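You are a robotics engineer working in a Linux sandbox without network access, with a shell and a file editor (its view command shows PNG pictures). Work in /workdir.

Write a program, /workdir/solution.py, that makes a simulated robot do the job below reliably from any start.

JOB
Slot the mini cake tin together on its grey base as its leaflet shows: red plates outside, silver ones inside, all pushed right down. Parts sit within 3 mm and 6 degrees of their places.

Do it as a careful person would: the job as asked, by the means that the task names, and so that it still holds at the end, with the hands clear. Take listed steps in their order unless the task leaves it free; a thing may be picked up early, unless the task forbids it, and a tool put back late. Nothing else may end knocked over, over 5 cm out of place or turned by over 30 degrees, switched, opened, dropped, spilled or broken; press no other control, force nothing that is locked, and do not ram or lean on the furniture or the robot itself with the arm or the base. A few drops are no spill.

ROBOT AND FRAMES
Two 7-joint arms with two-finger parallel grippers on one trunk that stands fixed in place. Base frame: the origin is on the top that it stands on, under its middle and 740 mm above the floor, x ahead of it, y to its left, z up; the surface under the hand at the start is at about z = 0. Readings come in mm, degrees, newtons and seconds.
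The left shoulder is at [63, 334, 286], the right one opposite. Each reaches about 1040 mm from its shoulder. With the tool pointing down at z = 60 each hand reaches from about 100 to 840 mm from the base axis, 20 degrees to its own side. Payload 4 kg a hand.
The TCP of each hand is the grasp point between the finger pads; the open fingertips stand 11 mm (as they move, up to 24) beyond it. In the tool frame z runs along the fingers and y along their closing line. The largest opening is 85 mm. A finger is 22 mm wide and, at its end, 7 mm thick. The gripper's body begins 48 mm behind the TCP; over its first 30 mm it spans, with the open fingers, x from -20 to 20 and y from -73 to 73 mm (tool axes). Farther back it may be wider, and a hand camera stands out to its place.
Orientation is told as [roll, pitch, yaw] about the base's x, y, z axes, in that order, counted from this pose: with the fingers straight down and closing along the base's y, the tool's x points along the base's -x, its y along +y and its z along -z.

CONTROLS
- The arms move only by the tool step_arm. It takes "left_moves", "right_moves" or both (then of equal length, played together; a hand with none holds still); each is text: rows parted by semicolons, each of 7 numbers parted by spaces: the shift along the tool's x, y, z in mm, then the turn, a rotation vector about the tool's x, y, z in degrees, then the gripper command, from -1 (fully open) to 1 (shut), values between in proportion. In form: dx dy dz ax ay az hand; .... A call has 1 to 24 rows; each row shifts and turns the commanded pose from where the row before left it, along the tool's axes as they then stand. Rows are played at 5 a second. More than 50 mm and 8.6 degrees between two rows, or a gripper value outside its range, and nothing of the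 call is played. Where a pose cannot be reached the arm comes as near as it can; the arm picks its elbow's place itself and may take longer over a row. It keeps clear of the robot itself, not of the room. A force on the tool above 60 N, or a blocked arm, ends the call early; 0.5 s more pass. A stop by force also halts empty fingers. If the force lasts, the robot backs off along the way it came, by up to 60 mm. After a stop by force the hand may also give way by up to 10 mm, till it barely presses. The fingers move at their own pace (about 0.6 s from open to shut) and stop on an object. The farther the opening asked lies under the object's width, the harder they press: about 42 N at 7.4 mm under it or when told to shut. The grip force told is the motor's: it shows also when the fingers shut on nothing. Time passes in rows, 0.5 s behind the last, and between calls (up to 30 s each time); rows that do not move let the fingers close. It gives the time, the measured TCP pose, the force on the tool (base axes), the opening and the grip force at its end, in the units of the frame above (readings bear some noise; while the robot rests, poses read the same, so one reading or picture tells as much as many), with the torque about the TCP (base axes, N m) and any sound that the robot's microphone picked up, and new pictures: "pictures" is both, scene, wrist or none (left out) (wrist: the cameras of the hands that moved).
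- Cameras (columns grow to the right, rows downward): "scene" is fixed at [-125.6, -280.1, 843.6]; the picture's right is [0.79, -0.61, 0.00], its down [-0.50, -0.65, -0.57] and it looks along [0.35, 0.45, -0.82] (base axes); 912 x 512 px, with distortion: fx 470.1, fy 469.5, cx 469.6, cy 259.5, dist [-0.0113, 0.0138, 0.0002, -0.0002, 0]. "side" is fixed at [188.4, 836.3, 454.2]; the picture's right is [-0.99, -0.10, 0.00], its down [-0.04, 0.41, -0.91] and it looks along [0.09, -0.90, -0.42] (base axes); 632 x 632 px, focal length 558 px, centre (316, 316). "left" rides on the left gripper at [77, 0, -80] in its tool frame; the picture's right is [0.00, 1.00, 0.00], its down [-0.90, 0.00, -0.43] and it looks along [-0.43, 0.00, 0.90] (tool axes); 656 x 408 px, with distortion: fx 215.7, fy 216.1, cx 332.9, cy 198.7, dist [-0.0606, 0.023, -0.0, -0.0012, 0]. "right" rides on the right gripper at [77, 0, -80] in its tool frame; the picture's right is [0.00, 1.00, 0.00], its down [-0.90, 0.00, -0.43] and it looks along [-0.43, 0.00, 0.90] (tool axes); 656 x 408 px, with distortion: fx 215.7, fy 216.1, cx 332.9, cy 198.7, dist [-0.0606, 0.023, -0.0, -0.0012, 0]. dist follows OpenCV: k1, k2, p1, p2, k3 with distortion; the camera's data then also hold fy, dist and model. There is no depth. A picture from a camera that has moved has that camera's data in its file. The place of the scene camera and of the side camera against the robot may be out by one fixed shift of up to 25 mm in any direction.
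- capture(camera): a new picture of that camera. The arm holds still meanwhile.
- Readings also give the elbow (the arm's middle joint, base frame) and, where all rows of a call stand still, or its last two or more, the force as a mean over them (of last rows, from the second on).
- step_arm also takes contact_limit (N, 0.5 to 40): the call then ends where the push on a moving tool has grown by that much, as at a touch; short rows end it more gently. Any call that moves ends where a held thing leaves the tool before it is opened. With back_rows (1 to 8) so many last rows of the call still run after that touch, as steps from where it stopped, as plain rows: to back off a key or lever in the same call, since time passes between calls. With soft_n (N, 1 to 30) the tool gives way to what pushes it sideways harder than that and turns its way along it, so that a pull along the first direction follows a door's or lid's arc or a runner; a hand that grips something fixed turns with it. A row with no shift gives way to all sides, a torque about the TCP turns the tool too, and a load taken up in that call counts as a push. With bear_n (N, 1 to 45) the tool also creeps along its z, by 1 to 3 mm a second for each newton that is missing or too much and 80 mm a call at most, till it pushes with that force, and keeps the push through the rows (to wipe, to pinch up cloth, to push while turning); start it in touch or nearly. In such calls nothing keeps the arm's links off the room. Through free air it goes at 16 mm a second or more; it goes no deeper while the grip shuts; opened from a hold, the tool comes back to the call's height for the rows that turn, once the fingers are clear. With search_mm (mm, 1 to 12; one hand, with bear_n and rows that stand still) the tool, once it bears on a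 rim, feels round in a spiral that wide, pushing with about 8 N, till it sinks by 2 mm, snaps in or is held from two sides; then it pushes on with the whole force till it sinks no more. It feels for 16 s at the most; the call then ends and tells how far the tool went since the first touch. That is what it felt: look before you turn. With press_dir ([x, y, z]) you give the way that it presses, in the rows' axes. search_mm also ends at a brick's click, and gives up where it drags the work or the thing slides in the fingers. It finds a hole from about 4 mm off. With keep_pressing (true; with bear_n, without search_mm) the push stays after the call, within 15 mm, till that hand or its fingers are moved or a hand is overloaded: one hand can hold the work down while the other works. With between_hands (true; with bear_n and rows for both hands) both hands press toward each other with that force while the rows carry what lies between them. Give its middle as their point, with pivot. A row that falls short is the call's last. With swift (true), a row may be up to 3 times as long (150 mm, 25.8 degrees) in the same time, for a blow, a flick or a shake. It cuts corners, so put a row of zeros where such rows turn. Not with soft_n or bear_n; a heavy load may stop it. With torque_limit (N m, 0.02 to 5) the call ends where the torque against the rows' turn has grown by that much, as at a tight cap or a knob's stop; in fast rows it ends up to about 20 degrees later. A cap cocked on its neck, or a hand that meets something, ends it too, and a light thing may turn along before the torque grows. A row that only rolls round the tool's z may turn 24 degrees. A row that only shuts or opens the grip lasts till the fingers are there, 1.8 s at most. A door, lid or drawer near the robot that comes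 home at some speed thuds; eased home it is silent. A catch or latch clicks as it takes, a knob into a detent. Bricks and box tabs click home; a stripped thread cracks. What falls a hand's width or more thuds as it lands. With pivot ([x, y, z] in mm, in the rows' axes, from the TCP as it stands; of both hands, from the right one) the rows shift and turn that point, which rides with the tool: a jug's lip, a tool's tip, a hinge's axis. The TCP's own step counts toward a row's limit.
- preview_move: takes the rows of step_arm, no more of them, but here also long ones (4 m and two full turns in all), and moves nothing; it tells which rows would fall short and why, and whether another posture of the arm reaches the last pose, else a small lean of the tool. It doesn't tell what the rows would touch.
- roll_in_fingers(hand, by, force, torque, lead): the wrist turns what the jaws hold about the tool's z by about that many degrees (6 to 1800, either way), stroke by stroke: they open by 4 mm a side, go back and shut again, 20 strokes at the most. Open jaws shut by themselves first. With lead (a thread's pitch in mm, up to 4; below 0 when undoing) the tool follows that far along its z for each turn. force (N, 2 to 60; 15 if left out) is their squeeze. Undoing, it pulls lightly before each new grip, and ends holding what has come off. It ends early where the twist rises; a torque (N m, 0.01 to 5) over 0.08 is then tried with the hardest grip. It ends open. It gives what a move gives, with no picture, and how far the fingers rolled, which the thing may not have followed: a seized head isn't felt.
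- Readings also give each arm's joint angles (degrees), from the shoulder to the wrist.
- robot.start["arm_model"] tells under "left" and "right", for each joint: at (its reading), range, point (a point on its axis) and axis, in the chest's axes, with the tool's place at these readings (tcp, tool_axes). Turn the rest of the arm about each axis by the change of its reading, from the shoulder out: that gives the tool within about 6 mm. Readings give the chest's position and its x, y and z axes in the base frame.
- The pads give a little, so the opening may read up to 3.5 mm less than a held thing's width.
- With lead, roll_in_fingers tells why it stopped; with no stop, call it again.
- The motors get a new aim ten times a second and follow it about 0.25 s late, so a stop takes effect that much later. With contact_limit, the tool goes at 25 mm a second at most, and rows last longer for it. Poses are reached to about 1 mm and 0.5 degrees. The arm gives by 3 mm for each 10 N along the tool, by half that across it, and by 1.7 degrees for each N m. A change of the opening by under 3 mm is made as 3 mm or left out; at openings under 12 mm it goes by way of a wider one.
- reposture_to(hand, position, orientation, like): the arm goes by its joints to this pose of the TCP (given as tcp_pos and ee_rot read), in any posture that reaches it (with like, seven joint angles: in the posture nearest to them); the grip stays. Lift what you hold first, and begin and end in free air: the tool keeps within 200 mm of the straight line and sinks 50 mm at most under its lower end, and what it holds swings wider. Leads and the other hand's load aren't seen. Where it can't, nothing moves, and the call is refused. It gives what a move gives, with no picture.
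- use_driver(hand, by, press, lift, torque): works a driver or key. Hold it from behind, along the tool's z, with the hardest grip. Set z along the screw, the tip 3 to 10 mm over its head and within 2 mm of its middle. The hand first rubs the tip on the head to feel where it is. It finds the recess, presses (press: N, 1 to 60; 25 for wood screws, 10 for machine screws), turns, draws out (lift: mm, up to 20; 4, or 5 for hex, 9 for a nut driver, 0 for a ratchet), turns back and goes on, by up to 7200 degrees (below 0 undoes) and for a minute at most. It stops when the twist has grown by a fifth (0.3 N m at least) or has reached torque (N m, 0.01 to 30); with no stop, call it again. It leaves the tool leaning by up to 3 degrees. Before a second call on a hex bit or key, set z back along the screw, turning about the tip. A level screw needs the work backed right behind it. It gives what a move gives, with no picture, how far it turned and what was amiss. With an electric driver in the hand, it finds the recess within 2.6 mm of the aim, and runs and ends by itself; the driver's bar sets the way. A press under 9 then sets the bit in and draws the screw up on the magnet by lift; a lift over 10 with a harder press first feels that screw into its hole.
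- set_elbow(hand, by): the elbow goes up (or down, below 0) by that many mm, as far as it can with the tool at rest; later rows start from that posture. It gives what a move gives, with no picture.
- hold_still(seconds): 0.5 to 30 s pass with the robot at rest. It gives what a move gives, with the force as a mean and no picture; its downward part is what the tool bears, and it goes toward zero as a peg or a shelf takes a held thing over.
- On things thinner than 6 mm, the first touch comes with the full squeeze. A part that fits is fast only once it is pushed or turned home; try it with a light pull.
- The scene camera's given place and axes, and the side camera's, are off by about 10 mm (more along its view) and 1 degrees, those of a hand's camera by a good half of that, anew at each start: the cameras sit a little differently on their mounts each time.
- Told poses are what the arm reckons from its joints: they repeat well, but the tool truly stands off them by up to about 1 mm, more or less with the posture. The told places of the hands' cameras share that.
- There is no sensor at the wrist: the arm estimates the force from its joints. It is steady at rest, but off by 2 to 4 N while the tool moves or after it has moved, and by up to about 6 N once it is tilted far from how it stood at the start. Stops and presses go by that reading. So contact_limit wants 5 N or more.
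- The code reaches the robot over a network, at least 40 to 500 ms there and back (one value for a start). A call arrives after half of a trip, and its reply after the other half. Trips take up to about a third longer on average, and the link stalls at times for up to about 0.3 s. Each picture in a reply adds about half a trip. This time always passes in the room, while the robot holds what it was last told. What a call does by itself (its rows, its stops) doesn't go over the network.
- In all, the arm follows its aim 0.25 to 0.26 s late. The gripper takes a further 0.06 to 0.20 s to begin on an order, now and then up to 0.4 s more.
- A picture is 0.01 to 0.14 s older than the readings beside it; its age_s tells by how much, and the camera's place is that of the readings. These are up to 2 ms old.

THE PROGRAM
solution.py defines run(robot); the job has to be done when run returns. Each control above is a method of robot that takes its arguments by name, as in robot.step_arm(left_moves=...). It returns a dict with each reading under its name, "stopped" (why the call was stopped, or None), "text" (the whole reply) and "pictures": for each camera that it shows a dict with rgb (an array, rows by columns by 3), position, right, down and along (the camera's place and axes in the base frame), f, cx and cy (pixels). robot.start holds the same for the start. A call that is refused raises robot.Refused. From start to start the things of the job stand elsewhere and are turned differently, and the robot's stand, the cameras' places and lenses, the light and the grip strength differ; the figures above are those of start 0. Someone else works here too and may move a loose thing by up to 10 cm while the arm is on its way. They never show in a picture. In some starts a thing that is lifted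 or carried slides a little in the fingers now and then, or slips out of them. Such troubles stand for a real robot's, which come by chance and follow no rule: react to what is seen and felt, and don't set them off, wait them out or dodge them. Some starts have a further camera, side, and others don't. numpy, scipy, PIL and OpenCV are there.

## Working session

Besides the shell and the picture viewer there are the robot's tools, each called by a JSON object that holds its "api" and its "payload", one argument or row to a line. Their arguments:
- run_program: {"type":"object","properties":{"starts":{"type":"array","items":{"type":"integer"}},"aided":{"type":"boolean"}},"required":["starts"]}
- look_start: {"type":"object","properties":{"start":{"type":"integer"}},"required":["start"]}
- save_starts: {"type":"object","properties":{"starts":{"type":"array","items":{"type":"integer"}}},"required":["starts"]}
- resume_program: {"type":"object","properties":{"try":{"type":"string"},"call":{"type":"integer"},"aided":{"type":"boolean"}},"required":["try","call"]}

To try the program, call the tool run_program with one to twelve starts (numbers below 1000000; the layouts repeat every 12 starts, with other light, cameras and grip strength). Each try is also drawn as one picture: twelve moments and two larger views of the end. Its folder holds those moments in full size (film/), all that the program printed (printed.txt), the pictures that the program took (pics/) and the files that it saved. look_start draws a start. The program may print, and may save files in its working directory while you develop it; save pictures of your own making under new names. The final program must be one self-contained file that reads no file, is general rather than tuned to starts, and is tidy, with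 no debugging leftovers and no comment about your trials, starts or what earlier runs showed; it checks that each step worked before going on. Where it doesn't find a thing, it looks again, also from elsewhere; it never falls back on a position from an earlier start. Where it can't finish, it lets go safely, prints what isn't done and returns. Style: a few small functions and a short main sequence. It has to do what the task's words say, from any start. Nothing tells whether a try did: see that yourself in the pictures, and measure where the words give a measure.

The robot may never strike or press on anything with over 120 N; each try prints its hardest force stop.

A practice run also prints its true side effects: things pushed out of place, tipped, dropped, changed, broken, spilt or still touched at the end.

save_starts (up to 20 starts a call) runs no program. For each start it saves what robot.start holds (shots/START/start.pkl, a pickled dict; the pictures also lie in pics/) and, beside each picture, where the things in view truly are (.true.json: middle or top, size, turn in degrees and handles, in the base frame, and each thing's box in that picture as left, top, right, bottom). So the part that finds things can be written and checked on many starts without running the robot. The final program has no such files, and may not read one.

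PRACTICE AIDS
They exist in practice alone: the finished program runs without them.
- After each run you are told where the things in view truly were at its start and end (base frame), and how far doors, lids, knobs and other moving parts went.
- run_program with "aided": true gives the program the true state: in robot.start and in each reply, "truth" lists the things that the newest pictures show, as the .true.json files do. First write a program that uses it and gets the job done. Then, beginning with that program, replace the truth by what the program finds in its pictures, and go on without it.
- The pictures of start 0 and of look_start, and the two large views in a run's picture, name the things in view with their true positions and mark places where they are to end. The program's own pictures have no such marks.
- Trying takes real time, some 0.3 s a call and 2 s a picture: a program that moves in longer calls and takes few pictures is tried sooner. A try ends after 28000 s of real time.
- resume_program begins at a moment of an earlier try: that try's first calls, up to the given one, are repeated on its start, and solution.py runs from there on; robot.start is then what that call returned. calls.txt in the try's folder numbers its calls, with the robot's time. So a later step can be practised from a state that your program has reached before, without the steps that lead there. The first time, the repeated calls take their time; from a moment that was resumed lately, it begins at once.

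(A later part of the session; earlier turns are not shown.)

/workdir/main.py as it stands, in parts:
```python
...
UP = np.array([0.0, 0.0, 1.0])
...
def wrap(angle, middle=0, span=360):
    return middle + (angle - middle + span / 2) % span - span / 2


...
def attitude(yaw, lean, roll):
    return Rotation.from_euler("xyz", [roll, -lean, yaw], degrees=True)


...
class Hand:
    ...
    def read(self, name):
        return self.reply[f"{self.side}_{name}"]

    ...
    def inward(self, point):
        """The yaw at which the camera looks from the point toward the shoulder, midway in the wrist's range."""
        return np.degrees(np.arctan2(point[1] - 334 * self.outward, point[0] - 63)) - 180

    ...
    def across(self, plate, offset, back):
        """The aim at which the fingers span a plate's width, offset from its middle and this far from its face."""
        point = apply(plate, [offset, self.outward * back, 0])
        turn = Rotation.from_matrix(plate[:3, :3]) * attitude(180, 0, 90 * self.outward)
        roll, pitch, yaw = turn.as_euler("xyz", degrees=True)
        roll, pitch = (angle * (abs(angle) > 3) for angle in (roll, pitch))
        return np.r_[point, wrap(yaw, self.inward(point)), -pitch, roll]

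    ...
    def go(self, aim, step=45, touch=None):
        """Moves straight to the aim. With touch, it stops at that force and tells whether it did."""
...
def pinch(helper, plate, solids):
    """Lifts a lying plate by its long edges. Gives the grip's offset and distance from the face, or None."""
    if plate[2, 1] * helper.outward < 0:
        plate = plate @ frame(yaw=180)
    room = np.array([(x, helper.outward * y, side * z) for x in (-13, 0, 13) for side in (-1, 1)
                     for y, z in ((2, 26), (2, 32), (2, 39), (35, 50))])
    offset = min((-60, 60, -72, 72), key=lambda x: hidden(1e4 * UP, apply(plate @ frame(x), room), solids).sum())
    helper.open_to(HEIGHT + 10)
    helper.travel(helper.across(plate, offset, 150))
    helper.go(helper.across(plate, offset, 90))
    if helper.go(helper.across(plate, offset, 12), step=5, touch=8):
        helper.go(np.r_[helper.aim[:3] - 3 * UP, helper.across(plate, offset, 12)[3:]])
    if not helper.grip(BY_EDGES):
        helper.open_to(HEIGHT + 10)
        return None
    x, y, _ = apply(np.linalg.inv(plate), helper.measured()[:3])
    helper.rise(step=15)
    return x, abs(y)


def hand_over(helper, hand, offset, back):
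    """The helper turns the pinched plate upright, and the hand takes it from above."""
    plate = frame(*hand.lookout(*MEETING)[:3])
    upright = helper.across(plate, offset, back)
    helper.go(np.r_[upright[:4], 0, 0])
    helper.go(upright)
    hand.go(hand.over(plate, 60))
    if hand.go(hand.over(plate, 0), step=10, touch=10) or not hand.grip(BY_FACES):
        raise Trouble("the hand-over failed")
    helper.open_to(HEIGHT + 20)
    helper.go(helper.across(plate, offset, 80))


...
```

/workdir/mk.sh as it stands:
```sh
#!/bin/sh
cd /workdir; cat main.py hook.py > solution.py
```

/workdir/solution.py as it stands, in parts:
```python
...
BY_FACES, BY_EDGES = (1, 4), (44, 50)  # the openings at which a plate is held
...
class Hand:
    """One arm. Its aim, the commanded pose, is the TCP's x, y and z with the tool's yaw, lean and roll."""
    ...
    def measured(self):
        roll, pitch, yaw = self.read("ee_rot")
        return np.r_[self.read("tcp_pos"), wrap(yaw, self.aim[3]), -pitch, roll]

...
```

```bash
cd /workdir; python3 - <<'E'
s=open('main.py').read()
def rep(a,b,n=1):
    global s
    assert s.count(a)==n,(a,s.count(a))
    s=s.replace(a,b)
rep('''        """The aim at which the fingers span a plate's width, offset from its middle and this far from its face."""
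''','''        """The aim at which the fingers span a plate's width, offset from its middle and this far from its face.

        The tool leans, so that the pads' corners get at the thin edges of a plate that lies level on the table.
        """
''')
rep('''attitude(180, 0, 90 * self.outward)''','''attitude(180 + 20 * self.outward, 0, 90 * self.outward)''')
rep('''        roll, pitch = (angle * (abs(angle) > 3) for angle in (roll, pitch))
        return np.r_[point, wrap(yaw, self.inward(point)), -pitch, roll]''','''        return np.r_[point, wrap(yaw, self.inward(point)), -pitch, roll if abs(roll) > 3 else 0]''')
rep("(-60, 60, -72, 72)","(-58, 66)")
rep('''    if helper.go(helper.across(plate, offset, 12), step=5, touch=8):
        helper.go(np.r_[helper.aim[:3] - 3 * UP, helper.across(plate, offset, 12)[3:]])
''','''    aim = helper.across(plate, offset, 14)
    if helper.go(aim, step=5, touch=8):
        helper.go(np.r_[helper.aim[:3] - 3 * UP, aim[3:]])
''')
rep("helper.go(np.r_[upright[:4], 0, 0])","helper.go(np.r_[upright[:4], helper.aim[4], 0])")
open('main.py','w').write(s)
E
./mk.sh; cat resumeD.py >> solution.py
```

```text
(no output)
```

{"api": "resume_program", "payload": {
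  "try": "016_start28",
  "call": 105,
  "aided": true
}}

```text
start 28: the program ran to its end; ended at 395 s after 81 calls; force stops 0; side effects: none; picture: runs/022_start28/film.png
truly, at the start (base frame, mm): cake tin base middle [292.0, 91.0, 13.0], turned 154.0 degrees; long tin side middle [303.0, 375.0, 32.0], turned 4.0 degrees; long tin divider middle [301.0, 409.0, 32.0], turned 4.0 degrees; long tin divider middle [308.0, 307.0, 32.0], turned 4.0 degrees; long tin side middle [305.0, 341.0, 32.0], turned 4.0 degrees; short tin side middle [372.0, -152.0, 32.0], turned -6.0 degrees; short tin divider middle [365.0, -220.0, 32.0], turned -6.0 degrees; short tin divider middle [375.0, -118.0, 32.0], turned -6.0 degrees; short tin divider middle [369.0, -186.0, 32.0], turned -6.0 degrees; short tin side middle [378.0, -85.0, 32.0], turned -6.0 degrees; mini cake tin leaflet middle [602.0, 64.0, 133.0], turned -91.0 degrees; short plate rack middle [372.0, -152.0, 12.0], turned -6.0 degrees; long plate rack middle [304.0, 358.0, 12.0], turned 4.0 degrees; pusher middle [320.0, -345.0, 42.0], turned -90.0 degrees; pusher block middle [320.0, -380.0, 16.0], turned -90.0 degrees; pusher middle [321.0, -416.0, 42.0], turned -90.0 degrees
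truly, at the end (base frame, mm): cake tin base middle [292.0, 91.0, 13.0], turned 154.0 degrees; long tin side middle [387.0, 232.0, 3.0], turned 5.0 degrees; long tin divider middle [302.0, 113.0, 28.0], turned -26.0 degrees; long tin divider middle [280.0, 68.0, 28.0], turned -26.0 degrees; long tin side middle [259.0, 24.0, 28.0], turned -26.0 degrees; short tin side middle [372.0, -152.0, 32.0], turned -6.0 degrees; short tin divider middle [365.0, -220.0, 32.0], turned -6.0 degrees; short tin divider middle [375.0, -118.0, 32.0], turned -6.0 degrees; short tin divider middle [369.0, -186.0, 32.0], turned -6.0 degrees; short tin side middle [378.0, -85.0, 32.0], turned -6.0 degrees; pusher middle [320.0, -345.0, 42.0], turned -90.0 degrees; pusher middle [321.0, -416.0, 42.0], turned -90.0 degrees; pusher block middle [320.0, -380.0, 16.0], turned -90.0 degrees; push pop tube middle [230.0, -335.0, 33.0], turned -90.0 degrees; long plate rack middle [304.0, 363.0, 12.0], turned 4.0 degrees; push pop tube middle [230.0, -420.0, 33.0], turned -90.0 degrees
Stopped dev limit
240s LYING (array([307.9, 243.9,   0.6]), -11, np.float64(1.0)) share 0.84
281s PINCH [-58.3  23. ]
283s SLIPPED at [355.5 229.5 150.  -34.8]
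313s LYING (array([308.9, 260.6,   0.8]), -6, np.float64(-1.0)) share 0.86
356s PINCH [67.  22.9]
359s SLIPPED at [ 416.6  207.1  228.4 -200.2]
t=395 fakes=0 pics=17 ins=None press=None grasp=[]
```

```bash
cd /workdir && grep -A6 "LYING" runs/022_start28/log.txt | cut -c1-170; sed -n '122,130p' runs/022_start28/calls.txt | tr '\n' ';'
```

```text
 240.1 !! LYING (array([307.9, 243.9,   0.6]), -11, np.float64(1.0)) share 0.84
 275.6 touch True dz 7.3 F [0.0, -1.4, 0.9] dxy [-0.5  0.4] right 57.7 [ 21.9 -11.1 -20.   -0.1] q [ 54.  69.   3.  45. -21.  76. 123.]
 278.4 grip True 48.1 27.5 [-1.1, -2.3, 5.9]
 281.4 !! PINCH [-58.3  23. ]
 282.6   >> ['stopped in row 4 (right hand): the held thing left the tool; the commanded pose is now the measured one']
 282.6 !! SLIPPED at [355.5 229.5 150.  -34.8]
 298.7 search 6 1 base share 0.53 ev 255 gap 1.8 [291.6  91.3] -26.3 [ 0.5 -0.1 -0.3]
--
 313.4 !! LYING (array([308.9, 260.6,   0.8]), -6, np.float64(-1.0)) share 0.86
 350.6 touch True dz 6.8 F [-0.7, -1.1, 1.0] dxy [1.1 0.8] right 58.0 [  21.7 -185.8  -20.3    0.1] q [ 83.  64.  29.  63.  -7.  52. -72.]
 353.1 grip True 48.1 27.7 [-1.1, -1.4, 5.9]
 356.1 !! PINCH [67.  22.9]
 358.7   >> ['stopped in row 3 (right hand): the held thing left the tool; the commanded pose is now the measured one']
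 358.7 !! SLIPPED at [ 416.6  207.1  228.4 -200.2]
 376.6 search 13 1 base share 0.52 ev 248 gap 0.6 [291.   91.1] -26.3 [ 0.9  0.3 -0.3]
122 270.3 s reposture_to;123 271.5 s step_arm;124 275.6 s step_arm;125 276.6 s step_arm;126 278.4 s step_arm;127 278.6 s capture;128 278.8 s capture;129 281.4 s step_arm;130 282.6 s step_arm;
```

```bash
cd /workdir && cat > exp1.py <<'E'

def _run(robot):
    h = Hand(robot, 'right'); h.aim[3] = wrap(h.aim[3], h.inward(h.aim)); h.opening = 0; h.hold = BY_EDGES
    ims = []
    def st(tag):
        ims.append(np.hstack([robot.capture(camera='right')['pictures']['right']['rgb'][:300, 200:460, ::-1], robot.capture(camera='scene')['pictures']['scene']['rgb'][30:330, 250:550, ::-1]]))
        print(tag, h.measured(), 'w', h.read('gripper_width'), 'g', h.read('grip_force'), 'F', h.read('wrist_force'), 'T', h.read('torque'))
    st('gripped')
    try:
        for z in (45, 90, 140):
            h.go(np.r_[h.aim[:2], z, h.aim[3:]], 15); st(z)
    except Slipped: st('slipped')
    while len(ims) < 4: ims.append(ims[-1])
    cv2.imwrite('/workdir/tmp.png', np.vstack([np.hstack(ims[:2]), np.hstack(ims[2:])]))
E
./mk.sh; cat exp1.py >> solution.py
```

```text
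(no output)
```

{"api": "resume_program", "payload": {
  "try": "022_start28",
  "call": 126,
  "aided": true
}}

```text
start 28: the program ran to its end; ended at 285 s after 11 calls; force stops 0; side effects: tin long is still touched; picture: runs/023_start28/film.png
truly, at the start (base frame, mm): cake tin base middle [292.0, 91.0, 13.0], turned 154.0 degrees; long tin side middle [303.0, 375.0, 32.0], turned 4.0 degrees; long tin divider middle [301.0, 409.0, 32.0], turned 4.0 degrees; long tin divider middle [308.0, 307.0, 32.0], turned 4.0 degrees; long tin side middle [305.0, 341.0, 32.0], turned 4.0 degrees; short tin side middle [372.0, -152.0, 32.0], turned -6.0 degrees; short tin divider middle [365.0, -220.0, 32.0], turned -6.0 degrees; short tin divider middle [375.0, -118.0, 32.0], turned -6.0 degrees; short tin divider middle [369.0, -186.0, 32.0], turned -6.0 degrees; short tin side middle [378.0, -85.0, 32.0], turned -6.0 degrees; mini cake tin leaflet middle [602.0, 64.0, 133.0], turned -91.0 degrees; short plate rack middle [372.0, -152.0, 12.0], turned -6.0 degrees; long plate rack middle [304.0, 358.0, 12.0], turned 4.0 degrees; pusher middle [320.0, -345.0, 42.0], turned -90.0 degrees; pusher block middle [320.0, -380.0, 16.0], turned -90.0 degrees; pusher middle [321.0, -416.0, 42.0], turned -90.0 degrees
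truly, at the end (base frame, mm): cake tin base middle [292.0, 91.0, 13.0], turned 154.0 degrees; long tin side middle [308.0, 243.0, 116.0], turned -10.0 degrees; long tin divider middle [302.0, 113.0, 28.0], turned -26.0 degrees; long tin divider middle [280.0, 68.0, 28.0], turned -26.0 degrees; long tin side middle [259.0, 24.0, 28.0], turned -26.0 degrees; short tin side middle [372.0, -152.0, 32.0], turned -6.0 degrees; short tin divider middle [365.0, -220.0, 32.0], turned -6.0 degrees; short tin divider middle [375.0, -118.0, 32.0], turned -6.0 degrees; short tin divider middle [369.0, -186.0, 32.0], turned -6.0 degrees; short tin side middle [378.0, -85.0, 32.0], turned -6.0 degrees; long plate rack middle [304.0, 362.0, 12.0], turned 4.0 degrees; mini cake tin leaflet middle [602.0, 64.0, 133.0], turned -91.0 degrees; short plate rack middle [372.0, -152.0, 12.0], turned -6.0 degrees
gripped [365.3 233.9  23.8 -11.  -19.7   0.1] w 48.1 g 27.7 F [-1.1, -2.3, 5.9] T [-0.02, 0.1, -0.01]
45 [364.2 233.3  39.1 -11.  -19.7   0.1] w 48.1 g 27.5 F [-0.2, -0.5, -3.9] T [0.16, 0.2, 0.11]
90 [364.7 233.4  87.8 -11.  -19.7   0.2] w 48.1 g 27.7 F [-0.9, -0.5, -2.5] T [-0.07, 0.12, -0.07]
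140 [365.3 232.9 138.4 -11.1 -20.3   0.1] w 48.1 g 28.3 F [-1.8, -0.2, -3.9] T [0.03, -0.03, 0.0]
t=284 fakes=0 pics=0 ins=None press=None grasp=[]
```

View /workdir/tmp.png

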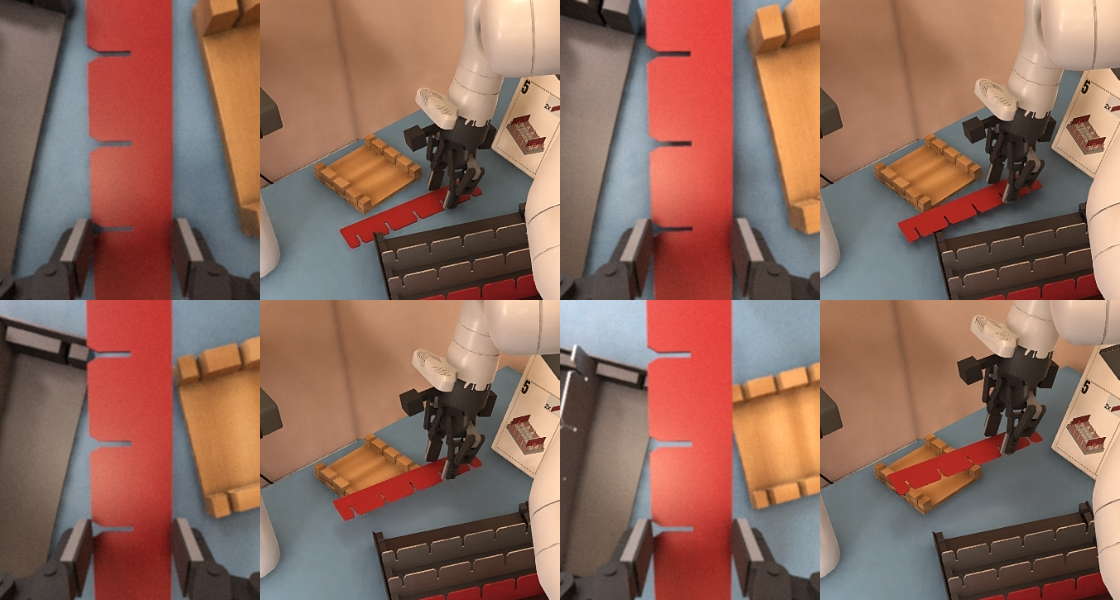

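```bash
cd /workdir; ls; cat main.py
```

```text
__pycache__
aided.py
cal0.npy
cal0.py
d2.py
dv.py
exp1.py
fall1.py
fall2.py
geo.py
hook.py
leaf4.png
lib0.py
lib1.py
main.py
main_v1.py
main_v2.py
mk.sh
montage.py
o1.txt
o2.txt
pics
resumeD.py
runs
shots
solution.py
start0
t1.py
t10.py
t2.py
t3.py
t4.py
t5.py
t6.py
t7.py
t8.py
t9.py
testA.py
testC.py
testD.py
tmp.png
v
vis.py
vis_old.py
which.txt
"""Slots the mini cake tin together on its base, by the hand cameras and by touch.

The base, the racks and the plates are found by fitting their edges to the pictures.
Lengths are in mm, angles in degrees, and poses are 4 x 4 matrices in the robot's base frame.
"""
import copy
from collections import namedtuple
from contextlib import suppress

import cv2
import numpy as np
from scipy.spatial.transform import Rotation

UP = np.array([0.0, 0.0, 1.0])
HEIGHT = 48                     # of a plate
BASE_FLOOR, RACK_FLOOR = 4, 8   # heights on which the plates stand
CARRY = 84                      # a held plate travels this far above its place
LEAN = 15                       # of the tool, along the plate
OPEN = 24                       # a finger opening that fits between neighbouring plates
TIP = 25                        # the shut fingertips stand this far below the TCP
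BY_FACES, BY_EDGES = (1, 4), (44, 50)  # the openings at which a plate is held
TRIES = 4

# Places in free air: x, y toward the hand's own side, and z.
PARK, ASIDE, MEETING = (320, 370, 290), (300, 540, 310), (350, 230, 230)
LOOKOUTS = ((230, 270, 260), (330, 200, 260), (290, 20, 260))

# Views of the base: the hand's turn, its step aside and its height.
MOUNT_VIEWS = ((-90, 0, 190), (0, 90, 150), (0, -90, 150), (90, 0, 130))

# How far a fit may move a pose: along x, y and z, then about them.
FIXED = np.zeros(6)
ON_TABLE = np.array([20, 20, 0, 0, 0, 10])
IN_GROOVE = np.array([3, 0.3, 0.3, 0.7, 0.1, 0.2])
FALLEN = np.array([20, 20, 20, 20, 10, 10])
LOOSE_MOUNT = np.array([5, 5, 9, 0.7, 0.7, 0.7])

# The share of its edges that a picture has to bear out for a fit to count.
PLATE_SHARE, HOLDER_SHARE, FALLEN_SHARE, MOUNT_SHARE = 0.25, 0.35, 0.5, 0.56


class Trouble(Exception):
    """The job cannot go on."""


class Slipped(Exception):
    """The plate has left the fingers."""


# ---------------------------------------------------------------- geometry

def frame(x=0, y=0, z=0, yaw=0):
    return nudge([x, y, z, 0, 0, yaw])


def nudge(step):
    """The pose for a shift and a rotation vector."""
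    pose = np.eye(4)
    pose[:3, :3] = Rotation.from_rotvec(step[3:], degrees=True).as_matrix()
    pose[:3, 3] = step[:3]
    return pose


def apply(pose, points):
    return points @ pose[:3, :3].T + pose[:3, 3]


def yaw_of(pose):
    return np.degrees(np.arctan2(pose[1, 0], pose[0, 0]))


def heading(yaw):
    return frame(yaw=yaw)[:3, 0]


def wrap(angle, middle=0, span=360):
    return middle + (angle - middle + span / 2) % span - span / 2


def gap(a, b):
    """The most by which two poses differ over the length of a plate."""
    ends = np.array([[-120, 0, 0], [120, 0, 0]])
    return np.linalg.norm(apply(a, ends) - apply(b, ends), axis=1).max()


# ---------------------------------------------------------------- the parts

class Shape:
    """Points along a part's edges, their directions, and boxes that block the view."""

    def __init__(self, lines, boxes):
        points, ways = [], []
        for line in lines:
            for a, b in zip(np.array(line, float), np.array(line[1:], float)):
                length = np.linalg.norm(b - a)
                count = int(np.ceil(length / (3 if length < 30 else 5)))
                points += [a + (b - a) * (i + 0.5) / count for i in range(count)]
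                ways += [(b - a) / length] * count
        self.points, self.ways = np.array(points), np.array(ways)
        self.boxes = np.sort(np.array(boxes, float), axis=1) + np.array([[0.2], [-0.2]])


def between(grooves, half):
    """The stretches of -half..half that are left between the mouths of grooves."""
    cuts = [-half] + [groove + side * 4 for groove in grooves for side in (-1, 1)] + [half]
    return zip(cuts[::2], cuts[1::2])


def rectangle(x0, x1, y0, y1, z):
    return [(x0, y0, z), (x1, y0, z), (x1, y1, z), (x0, y1, z), (x0, y0, z)]


def base_shape():
    lines, boxes = [[(-111, y, BASE_FLOOR), (111, y, BASE_FLOOR)] for y in (-93, 93)], []
    for s in (-1, 1):
        lines.append([(s * 124.5, y, z) for y, z in ((-93, 0), (-93, 26), (93, 26), (93, 0))])
        lines += [[(s * 111, y, BASE_FLOOR), (s * 111, y, 22)] for y in (-93, 93)]
        boxes.append([(s * 123, -93, 0), (s * 124.5, 93, 26)])
        for a, b in between((-75, -25, 25, 75), 93):
            lines.append(rectangle(s * 111, s * 121, a, b, 22))
            boxes.append([(s * 111, a, 0), (s * 124.5, b, 22)])
    return Shape(lines, boxes)


def rack_shape(length, grooves):
    x, y = length / 2, max(grooves) + 16
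    lines, boxes = [rectangle(-x, x, -y, y, RACK_FLOOR)], [[(-x, -y, 0), (x, y, RACK_FLOOR)]]
    for s in (-1, 1):
        for a, b in between(grooves, y):
            lines += [rectangle(s * (x - 18), s * (x - 2), a, b, z) for z in (RACK_FLOOR, 24)]
            boxes.append([(s * (x - 18), a, 0), (s * (x - 2), b, 24)])
    return Shape(lines, boxes)


def plate_shape(length, slots, mouth):
    """A plate about its middle; its slots open upward (mouth 1) or downward (-1)."""
    x, z = length / 2, mouth * HEIGHT / 2
    outline = [(-x, -z), (-x, z)]
    for s in slots:
        outline += [(s - 4.5, z), (s - 1.4, z * 0.8), (s - 1.4, 0), (s + 1.4, 0), (s + 1.4, z * 0.8), (s + 4.5, z)]
    outline += [(x, z), (x, -z), (-x, -z)]
    return Shape([[(u, y, v) for u, v in outline] for y in (-1, 1)], [[(-x, -1, -z), (x, 1, z)]])


def placed(parts, pose):
    return [(shape, pose @ within) for shape, within in parts]


class Holder:
    """The base or a rack: its pose, and the shape and place of each plate that stands in it."""

    def __init__(self, name, shape):
        self.name, self.shape, self.pose, self.plates = name, shape, np.eye(4), {}

    def parts(self, without=None):
        return [(self.shape, np.eye(4))] + [part for key, part in self.plates.items() if key != without]

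    def solids(self, without=None):
        return placed(self.parts(without), self.pose)


class Rack(Holder):
    def __init__(self, name, length, grooves, plate):
        super().__init__(f"rack of {name} plates", rack_shape(length, grooves))
        self.plate, self.places = plate, {y: frame(0, y, RACK_FLOOR + HEIGHT / 2) for y in grooves}
        self.plates = {y: (plate, place) for y, place in self.places.items()}

    def free_place(self):
        return self.places[min(self.places, key=lambda y: y in self.plates)]


Step = namedtuple("Step", "name colour seat")


def leaflet():
    """Each rack, with the steps for its plates in the leaflet's order."""
    def steps(size, yaw, silver, red):
        return [Step(f"{size} {colour} plate at {offset} mm", colour,
                     frame(yaw=yaw) @ frame(0, offset, BASE_FLOOR + HEIGHT / 2))
                for colour, offsets in (("silver", silver), ("red", red)) for offset in offsets]

    long = Rack("long", 130, (-51, -17, 17, 51), plate_shape(240, (-100, -50, 0, 50, 100), 1))
    short = Rack("short", 120, (-68, -34, 0, 34, 68), plate_shape(174, (-75, -25, 25, 75), -1))
    return {long: steps("long", 0, (-25, 25), (-75, 75)), short: steps("short", 90, (0, -50, 50), (-100, 100))}


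# ---------------------------------------------------------------- fitting edges to pictures

class Shot:
    """A picture of a hand camera, whose told place is corrected by its mount. The hand and its load are masked."""

    def __init__(self, picture, mount, opening, loaded):
        self.data = picture
        self.image = cv2.GaussianBlur(np.sqrt(picture["rgb"].astype(np.float32) * 255), (0, 0), 0.6)
        self.told = frame(*picture["position"])
        self.told[:3, :3] = Rotation.from_matrix(
            np.transpose([picture["right"], picture["down"], picture["along"]])).as_matrix()
        self.mount, self.pose = mount, self.told @ mount
        row, column = np.indices(self.image.shape[:2])
        across = abs(column - picture["cx"])
        inside = (column > 4) & (column < column.max() - 4) & (row > 4) & (row < 272)
        fingers = (row > 208) & (abs(across - 1.1 * opening) < 45)
        self.unmasked = (inside & ~fingers & ~(loaded & (across < 25))).astype(np.uint8)

    def remounted(self, mount):
        shot = copy.copy(self)
        shot.mount, shot.pose = mount, self.told @ mount
        return shot

    def pixels(self, points):
        d, local = self.data, apply(np.linalg.inv(self.pose), points)
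        x, y = np.moveaxis(local[..., :2] / np.maximum(local[..., 2:], 1), -1, 0)
        k1, k2, p1, p2, k3 = d["dist"]
        r = x * x + y * y
        gain = 1 + r * (k1 + r * (k2 + r * k3))
        return np.stack([d["f"] * (x * gain + 2 * p1 * x * y + p2 * (r + 2 * x * x)) + d["cx"] - 0.5,
                         d["fy"] * (y * gain + 2 * p2 * x * y + p1 * (r + 2 * y * y)) + d["cy"] - 0.5],
                        -1).clip(-9, 9999)

    def colours(self, pixels):
        return cv2.remap(self.image, pixels.astype(np.float32), None, cv2.INTER_CUBIC)

    def clear(self, pixels):
        column, row = np.moveaxis(pixels.round().astype(int), -1, 0)
        rows, columns = self.unmasked.shape
        return self.unmasked[row.clip(0, rows - 1), column.clip(0, columns - 1)] > 0

    def mask(self, parts):
        """Leaves the visible edges of these parts out of all later fits."""
        points = gather(parts)[0]
        for pixel in self.pixels(points[~hidden(self.pose[:3, 3], points, parts)]).round().astype(int):
            cv2.circle(self.unmasked, pixel, 2, 0, cv2.FILLED)

    def edges(self, pixels, normals, reach):
        """The offset along each normal to the best edge across it within reach, and the trust in that edge."""
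        steps = np.arange(-reach - 1, reach + 1.1, 0.5)
        line = pixels[:, None] + steps[:, None] * normals[:, None]
        lanes = [self.colours(line + k * (normals[:, ::-1] * [1, -1])[:, None]) for k in (-1.2, 0, 1.2)]
        colour = np.mean(lanes, axis=0)
        slope = np.linalg.norm(colour[:, 2:] - colour[:, :-2], axis=2)
        before, here, after, steps = slope[:, :-2], slope[:, 1:-1], slope[:, 2:], steps[2:-2]
        skew = np.linalg.norm(lanes[2] - lanes[0], axis=2)[:, 2:-2]
        strength = ((here >= before) & (here > after)) * np.maximum(here - skew, 0)
        best = np.arange(len(pixels)), (strength * np.exp(-1.7 * (steps / reach) ** 2)).argmax(1)
        a, b, c = before[best], here[best], after[best]
        fine = np.clip(0.25 * (a - c) / np.minimum(a - 2 * b + c, -1e-6), -0.25, 0.25)
        return steps[best[1]] + fine, np.clip(strength[best] / 3 - 0.3, 0, 1)


def gather(parts):
    """The edge points and directions of (shape, pose) pairs in their common frame."""
    return (np.concatenate([apply(pose, shape.points) for shape, pose in parts]),
            np.concatenate([shape.ways @ pose[:3, :3].T for shape, pose in parts]))


def hidden(eye, points, parts):
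    blocked = np.zeros(len(points), bool)
    for shape, pose in parts:
        back = np.linalg.inv(pose)
        start = apply(back, eye)
        ray = (apply(back, points) - start + 1e-9)[:, None]
        low, high = (shape.boxes[:, 0] - start) / ray, (shape.boxes[:, 1] - start) / ray
        enter, leave = np.minimum(low, high).max(2), np.maximum(low, high).min(2)
        blocked |= ((enter < leave) & (enter < 1) & (leave > 0)).any(1)
    return blocked


Match = namedtuple("Match", "points rates offset trust")


def match(shot, parts, others, reach):
    """For each edge point in view: pixels per mm across its edge, and the offset to the picture's edge."""
    points, ways = gather(parts)
    keep = shot.clear(shot.pixels(points))
    keep[keep] = ~hidden(shot.pose[:3, 3], points[keep], [*parts, *others])
    points, ways = points[keep], ways[keep]
    if not len(points):
        return Match(points, points, np.zeros(0), np.zeros(0))
    pixels = shot.pixels(points)
    rates = (shot.pixels(points[:, None] + 0.1 * np.eye(3)) - pixels[:, None]) / 0.1
    along = np.einsum("ni,nij->nj", ways, rates)
    normals = along[:, ::-1] * [1, -1] / (np.linalg.norm(along, axis=1, keepdims=True) + 1e-9)
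    return Match(points, np.einsum("nij,nj->ni", rates, normals), *shot.edges(pixels, normals, reach))


def leverage(pose, found):
    """Pixels by which the edges shift for each mm and degree of a nudge of this pose."""
    turn = np.radians(np.cross(found.points - pose[:3, 3], found.rates))
    return np.hstack([found.rates @ pose[:3, :3], turn @ pose[:3, :3]])


Fit = namedtuple("Fit", "evidence share pose shots")


def judge(parts, pose, shots, others):
    """Rates a pose by the edge points borne out beyond chance, and by their share in the worst shot."""
    found = [match(shot, placed(parts, pose), others, 3) for shot in shots]
    borne_out = np.array([(f.trust * (abs(f.offset) < 1)).sum() for f in found])
    in_view = np.array([len(f.offset) for f in found])
    share = borne_out / (in_view + 0.05 * len(gather(parts)[0]))
    return Fit((borne_out - 0.2 * in_view).sum(), share.min(), pose, shots)


def fit(parts, pose, shots, play=ON_TABLE, mount_play=FIXED, others=(), first_reach=8):
    """Moves the pose and the camera's mount, each within its play, until the parts' edges lie on the shots'."""
    play, total = np.r_[play, mount_play], np.zeros(12)
    for reach in np.geomspace(first_reach, 1.5, 7):
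        found = [match(shot, placed(parts, pose), others, reach) for shot in shots]
        slopes = play * np.vstack([np.hstack([leverage(pose, f), -leverage(shot.pose, f)])
                                   for shot, f in zip(shots, found)])
        offset, trust = np.concatenate([f.offset for f in found]), np.concatenate([f.trust for f in found])
        step = np.zeros(12)
        for _ in range(6):
            weight = trust / (1 + ((offset - slopes @ step) / (reach / 3)) ** 2)
            step = np.linalg.solve(slopes.T @ (weight[:, None] * slopes) + np.eye(12),
                                   slopes.T @ (weight * offset) - total)
        total += step
        pose = pose @ nudge((step * play)[:6])
        shots = [shot.remounted(shot.mount @ nudge((step * play)[6:])) for shot in shots]
    return judge(parts, pose, shots, others)


def best(fits):
    return max(fits, key=lambda found: found.evidence)


def edge_map(shot, grid, height):
    """How far edges at this height stand out from the clutter, for 18 directions and every second grid point."""
    pixels = shot.pixels(np.dstack([grid, np.full(grid.shape[:2], height)]))
    plan = shot.colours(pixels)
    gx, gy = cv2.Sobel(plan, -1, 0, 1) / 8, cv2.Sobel(plan, -1, 1, 0) / 8
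    xx, yy, xy = (gx * gx).sum(2), (gy * gy).sum(2), (gx * gy).sum(2)
    size = np.sqrt(xx + yy)
< truncated lines 381-468 >
...  self.robot, self.side, self.reply = robot, side, robot.start
        self.outward = 1 if side == "left" else -1
        self.mount, self.opening, self.aim = np.eye(4), OPEN, np.zeros(6)
        self.hold, self.rack = None, None
        self.aim = self.measured()

    def read(self, name):
        return self.reply[f"{self.side}_{name}"]

    def measured(self):
        roll, pitch, yaw = self.read("ee_rot")
        return np.r_[self.read("tcp_pos"), wrap(yaw, self.aim[3]), -pitch, roll]

    def holds(self, hold):
        return hold[0] < self.read("gripper_width") < hold[1]

    def inward(self, point):
        """The yaw at which the camera looks from the point toward the shoulder, midway in the wrist's range."""
        return np.degrees(np.arctan2(point[1] - 334 * self.outward, point[0] - 63)) - 180

    def over(self, plate, rise):
        """The aim at which the pads are this far above their hold on the middle of a plate."""
        inward = self.inward(plate[:3, 3])
        yaw = wrap(yaw_of(plate), np.clip(self.aim[3], inward - 5, inward + 5), 180)
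        return np.r_[plate[:3, 3] + (HEIGHT / 2 + rise) * UP - 3 * heading(yaw), yaw, LEAN, 0]

    def across(self, plate, offset, back):
        """The aim at which the fingers span a plate's width, offset from its middle and this far from its face.

        The tool leans, so that the pads' corners get at the thin edges of a plate that lies level on the table.
        """
        point = apply(plate, [offset, self.outward * back, 0])
        turn = Rotation.from_matrix(plate[:3, :3]) * attitude(180 + 20 * self.outward, 0, 90 * self.outward)
        roll, pitch, yaw = turn.as_euler("xyz", degrees=True)
        return np.r_[point, wrap(yaw, self.inward(point)), -pitch, roll if abs(roll) > 3 else 0]

    def height_over(self, plate):
        return self.measured()[2] - self.over(plate, 0)[2]

    def take_in(self, reply, touch=None):
        """Checks the reply to a move. True if the move ended at a touch that it was feeling for."""
        self.reply = reply
        short = reply["stopped"] or ("out of reach" in reply["text"] and "a pose was out of reach")
        if short:
            self.aim = self.measured()
        if self.hold and not self.holds(self.hold):
            self.hold = None
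            raise Slipped
        if short and not touch:
            raise Trouble(f"the {self.side} arm stopped: {short}")
        return bool(short)

    def go(self, aim, step=45, touch=None):
        """Moves straight to the aim. With touch, it stops at that force and tells whether it did."""
        way = aim - self.aim
        count = int(np.ceil(max(np.linalg.norm(way[:3]) / step, np.linalg.norm(way[3:]) / 8, 1)))
        path = [*np.linspace(self.aim, aim, count + 1), aim]
        rows = [[*tool_axes(a).T @ (b - a)[:3],
                 *Rotation.from_matrix(tool_axes(a).T @ tool_axes(b)).as_rotvec(degrees=True),
                 1 - self.opening / 42.5] for a, b in zip(path, path[1:])]
        self.aim = aim
        for first in range(0, len(rows), 24):
            moves = ";".join(" ".join(f"{number:.3f}" for number in row) for row in rows[first:first + 24])
            limit = {"contact_limit": touch} if touch else {}
            if self.take_in(self.robot.step_arm(**{f"{self.side}_moves": moves}, **limit), touch):
                return True
        if not touch:
            self.aim = (aim + self.measured()) / 2
        return False

    def open_to(self, opening):
        self.opening, self.hold = opening, None
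        self.take_in(self.robot.step_arm(**{f"{self.side}_moves": f"0 0 0 0 0 0 {1 - opening / 42.5:.3f}"}))

    def grip(self, hold):
        """Shuts the fingers, and tells whether they have got this hold on a plate."""
        self.open_to(0)
        self.hold = hold if self.holds(hold) else None
        return bool(self.hold)

    def rise(self, step=45):
        """Goes straight up until a held plate is clear of all that stands on the table."""
        self.go(np.r_[self.aim[:2], max(self.aim[2], RACK_FLOOR + HEIGHT + CARRY), self.aim[3:]], step)

    def travel(self, aim):
        """Goes to an aim in free air: straight if loaded, else by the joints into a well-centred posture."""
        if self.hold:
            self.go(aim)
            return
        inward, self.aim = self.inward(aim), aim
        like = [-self.outward * (inward + 180), 25, 0, 110, 0, 60, -self.outward * (aim[3] - inward)]
        self.take_in(self.robot.reposture_to(hand=self.side, position=aim[:3].tolist(), like=np.array(like).tolist(),
                                             orientation=wrap(aim[:2:-1] * [1, -1, 1]).tolist()))

    def lookout(self, x, y, z):
        return np.array([x, y * self.outward, z, -180.0, 0, 0])

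    def park(self, place=PARK):
        self.rise()
        aim = self.lookout(*place)
        self.go(np.r_[aim[:3], self.aim[3] + self.inward(aim) - self.inward(self.aim), 0, 0])
        self.travel(aim)

    def look(self):
        picture = self.robot.capture(camera=self.side)["pictures"][self.side]
        return Shot(picture, self.mount, self.read("gripper_width"), bool(self.hold))


# ---------------------------------------------------------------- the job

def survey(hand, attempt):
    """Shots of the table from above, from other places at each attempt."""
    shots = []
    for lookout in LOOKOUTS:
        hand.travel(hand.lookout(*lookout + attempt * np.array([15, 35, 15])))
        shots.append(hand.look())
    return shots


def calibrate(hand, tin):
    """Learns how the hand's camera sits on its mount, from views round the base. Gives a survey of the table."""
    for attempt in range(TRIES):
        overview, shots = survey(hand, attempt), []
        if not sight(tin, overview, LOOSE_MOUNT):
            continue
        for turn, aside, height in MOUNT_VIEWS:
            yaw = hand.inward(tin.pose[:3, 3]) + turn
            hand.travel(np.r_[tin.pose[:3, 3] + aside * heading(yaw + 90) + height * UP, yaw, 0, 0])
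            shots.append(hand.look())
        found = fit_mount(tin, shots)
        if found.share > MOUNT_SHARE:
            tin.pose, hand.mount = found.pose, found.shots[0].mount
            hand.park()
            return [shot.remounted(hand.mount) for shot in overview]
    raise Trouble(f"the {hand.side} camera gets no clear view of the {tin.name}")


def find(holder, hands, overview):
    """Finds the holder in the overview, or else in new surveys."""
    if sight(holder, overview):
        return
    for attempt in range(1, TRIES):
        for hand in hands:
            shots = survey(hand, attempt)
            hand.park()
            if sight(holder, shots):
                return
    raise Trouble(f"the {holder.name} was not found")


def approach(hand, holder, place):
    """Brings the hand over a place of the holder and looks, until the holder is seen to have stayed put."""
    for attempt in range(TRIES + 1):
        hand.travel(hand.over(holder.pose @ place, CARRY))
        expected, shot = holder.pose, hand.look()
        if not sight(holder, [shot]):
            sight(holder, survey(hand, attempt))
        elif gap(expected, holder.pose) < 6:
            return shot
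    raise Trouble(f"the {holder.name} was lost from sight")


def choose(hand, rack, tin, colour, count):
    """Looks at the rack from the side. Gives the groove of a plate of this colour, or None if a plate is missing."""
    side = np.sign(apply(np.linalg.inv(rack.pose), tin.pose[:3, 3])[1])
    for distance in (110, 135, 90):
        shot = approach(hand, rack, frame(0, distance * side, RACK_FLOOR + HEIGHT / 2))
        places = {y: plate_at(shot, rack, y, rack.plate, place) for y, place in rack.places.items()}
        rack.plates = {y: (rack.plate, place) for y, place in places.items() if place is not None}
        if len(rack.plates) == count:
            by_redness = sorted(rack.plates, key=lambda y: redness(shot, rack.pose @ places[y]))
            return by_redness[-1 if colour == "red" else 0]
    return None


def take(hand, rack, groove):
    """Lifts the plate out of this groove, and tells whether it has got it."""
    place = rack.plates[groove][1]
    approach(hand, rack, place)
    hand.go(hand.over(rack.pose @ place, 35))
    if not hand.go(hand.over(rack.pose @ place, 0), touch=10) and hand.grip(BY_FACES):
        del rack.plates[groove]
    else:
        hand.open_to(OPEN)
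    hand.rise(step=15)
    return bool(hand.hold)


def insert(hand, holder, place):
    """Lowers the held plate into its place. It touches early if it has slid in the fingers, earlier on a rim."""
    for shift in ((0, 0), (0, 2.5), (0, -2.5), (3, 0), (-3, 0)):
        approach(hand, holder, place)
        seat = holder.pose @ place @ frame(*shift)
        hand.go(hand.over(seat, CARRY - 15))
        touched = hand.go(hand.over(seat, -12), step=10, touch=15)
        if touched and hand.height_over(seat) < 16:
            hand.open_to(OPEN)
            return
        hand.rise(step=15)
    raise Trouble(f"a plate does not go into the {holder.name}")


def press(hand, tin, seat):
    """Pushes a plate down with the shut fingertips, until its top is felt at the right height."""
    for force in (12, 20, 28):
        plate = tin.pose @ seat
        spot = frame(*-5 * heading(hand.over(plate, 0)[3])) @ plate
        hand.go(hand.over(spot, TIP + 20))
        hand.open_to(0)
        touched = hand.go(hand.over(spot, TIP - 12), step=5, touch=force)
        proud = hand.height_over(plate) - TIP
        hand.rise()
        hand.open_to(OPEN)
        if touched and proud < 2.5:
            return
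        approach(hand, tin, seat)
    raise Trouble("a plate does not sit right down")


def pinch(helper, plate, solids):
    """Lifts a lying plate by its long edges. Gives the grip's offset and distance from the face, or None."""
    if plate[2, 1] * helper.outward < 0:
        plate = plate @ frame(yaw=180)
    room = np.array([(x, helper.outward * y, side * z) for x in (-13, 0, 13) for side in (-1, 1)
                     for y, z in ((2, 26), (2, 32), (2, 39), (35, 50))])
    offset = min((-58, 66), key=lambda x: hidden(1e4 * UP, apply(plate @ frame(x), room), solids).sum())
    helper.open_to(HEIGHT + 10)
    helper.travel(helper.across(plate, offset, 150))
    helper.go(helper.across(plate, offset, 90))
    aim = helper.across(plate, offset, 14)
    if helper.go(aim, step=5, touch=8):
        helper.go(np.r_[helper.aim[:3] - 3 * UP, aim[3:]])
    if not helper.grip(BY_EDGES):
        helper.open_to(HEIGHT + 10)
        return None
    x, y, _ = apply(np.linalg.inv(plate), helper.measured()[:3])
    helper.rise(step=15)
    return x, abs(y)


def hand_over(helper, hand, offset, back):
    """The helper turns the pinched plate upright, and the hand takes it from above."""
    plate = frame(*hand.lookout(*MEETING)[:3])
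    upright = helper.across(plate, offset, back)
    helper.go(np.r_[upright[:4], helper.aim[4], 0])
    helper.go(upright)
    hand.go(hand.over(plate, 60))
    if hand.go(hand.over(plate, 0), step=10, touch=10) or not hand.grip(BY_FACES):
        raise Trouble("the hand-over failed")
    helper.open_to(HEIGHT + 20)
    helper.go(helper.across(plate, offset, 80))


def retrieve(hand, helper, rack, tin):
    """Looks for a fallen plate, and tries to stand it back in its rack."""
    solids = rack.solids() + tin.solids()
    for attempt in range(TRIES):
        plate = plate_lying(survey(hand, attempt), rack.plate, solids)
        if plate is not None:
            break
    else:
        raise Trouble(f"a plate from the {rack.name} is not found where it could be picked up")
    hand.park(ASIDE)
    grip = pinch(helper, plate, solids)
    if grip:
        hand_over(helper, hand, *grip)
    helper.park()
    helper.open_to(OPEN)
    if grip:
        insert(hand, rack, rack.free_place())
        hand.rise()


def transfer(hand, helper, rack, tin, step, count):
    """Brings the step's plate from the rack, which is to hold count plates, into its seat."""
    for _ in range(2 * TRIES):
        try:
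            groove = choose(hand, rack, tin, step.colour, count)
            if groove is None:
                retrieve(hand, helper, rack, tin)
            elif take(hand, rack, groove):
                insert(hand, tin, step.seat)
                return
        except Slipped:
            withdraw(helper)
            hand.open_to(OPEN)
            hand.rise()
            shot = approach(hand, tin, step.seat @ frame(0, 40))
            if plate_at(shot, tin, step.name, rack.plate, step.seat) is not None:
                approach(hand, tin, step.seat)
                return
    raise Trouble(f"the {step.name} could not be brought to its seat")


def inspect(hand, tin):
    """Looks at the tin from one side after another, until each plate has been seen in its seat."""
    unseen = list(tin.plates)
    for x, y in ((-25, -50), (25, 50), (25, -50), (-25, 50)):
        shot = approach(hand, tin, frame(x, y, BASE_FLOOR + HEIGHT / 2 + 40, 45))
        unseen = [name for name in unseen if plate_at(shot, tin, name, *tin.plates[name]) is None]
        if not unseen:
            return
    for name in unseen:
        del tin.plates[name]
    raise Trouble("not every plate is seen in its seat")


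def slot_in(hand, helper, rack, tin, steps):
    """Slots all plates of a rack into the tin."""
    hand.rack = rack
    for done, step in enumerate(steps):
        transfer(hand, helper, rack, tin, step, len(steps) - done)
        press(hand, tin, step.seat)
        tin.plates[step.name] = rack.plate, step.seat
    inspect(hand, tin)
    hand.park()


def withdraw(hand):
    """Stands a plate that is still held back in its rack, or else sets it down, and parks the hand."""
    mishaps = Trouble, Slipped, hand.robot.Refused
    with suppress(*mishaps):
        if hand.hold == BY_FACES:
            insert(hand, hand.rack, hand.rack.free_place())
    with suppress(*mishaps):
        if hand.hold:
            hand.go(np.r_[hand.aim[:2], TIP, hand.aim[3:5], 0], step=10, touch=8)
    with suppress(*mishaps):
        hand.open_to(HEIGHT + 10 if hand.hold == BY_EDGES else OPEN)
        hand.park()


def run(robot):
    hands = left, right = Hand(robot, "left"), Hand(robot, "right")
    tin, plan = Holder("base", base_shape()), leaflet()
    try:
        right.park()
        left.park()
        overview = calibrate(left, tin) + calibrate(right, tin)
        for rack, steps in plan.items():
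            find(rack, hands, overview)
            hand, helper = (left, right) if rack.pose[1, 3] > tin.pose[1, 3] else (right, left)
            slot_in(hand, helper, rack, tin, steps)
    except (Trouble, robot.Refused) as trouble:
        print(f"Stopped: {trouble}.")
        withdraw(left)
        withdraw(right)
    missing = [step.name for steps in plan.values() for step in steps if step.name not in tin.plates]
    print("Not done: " + ", ".join(missing) if missing else "The tin is together.")
```

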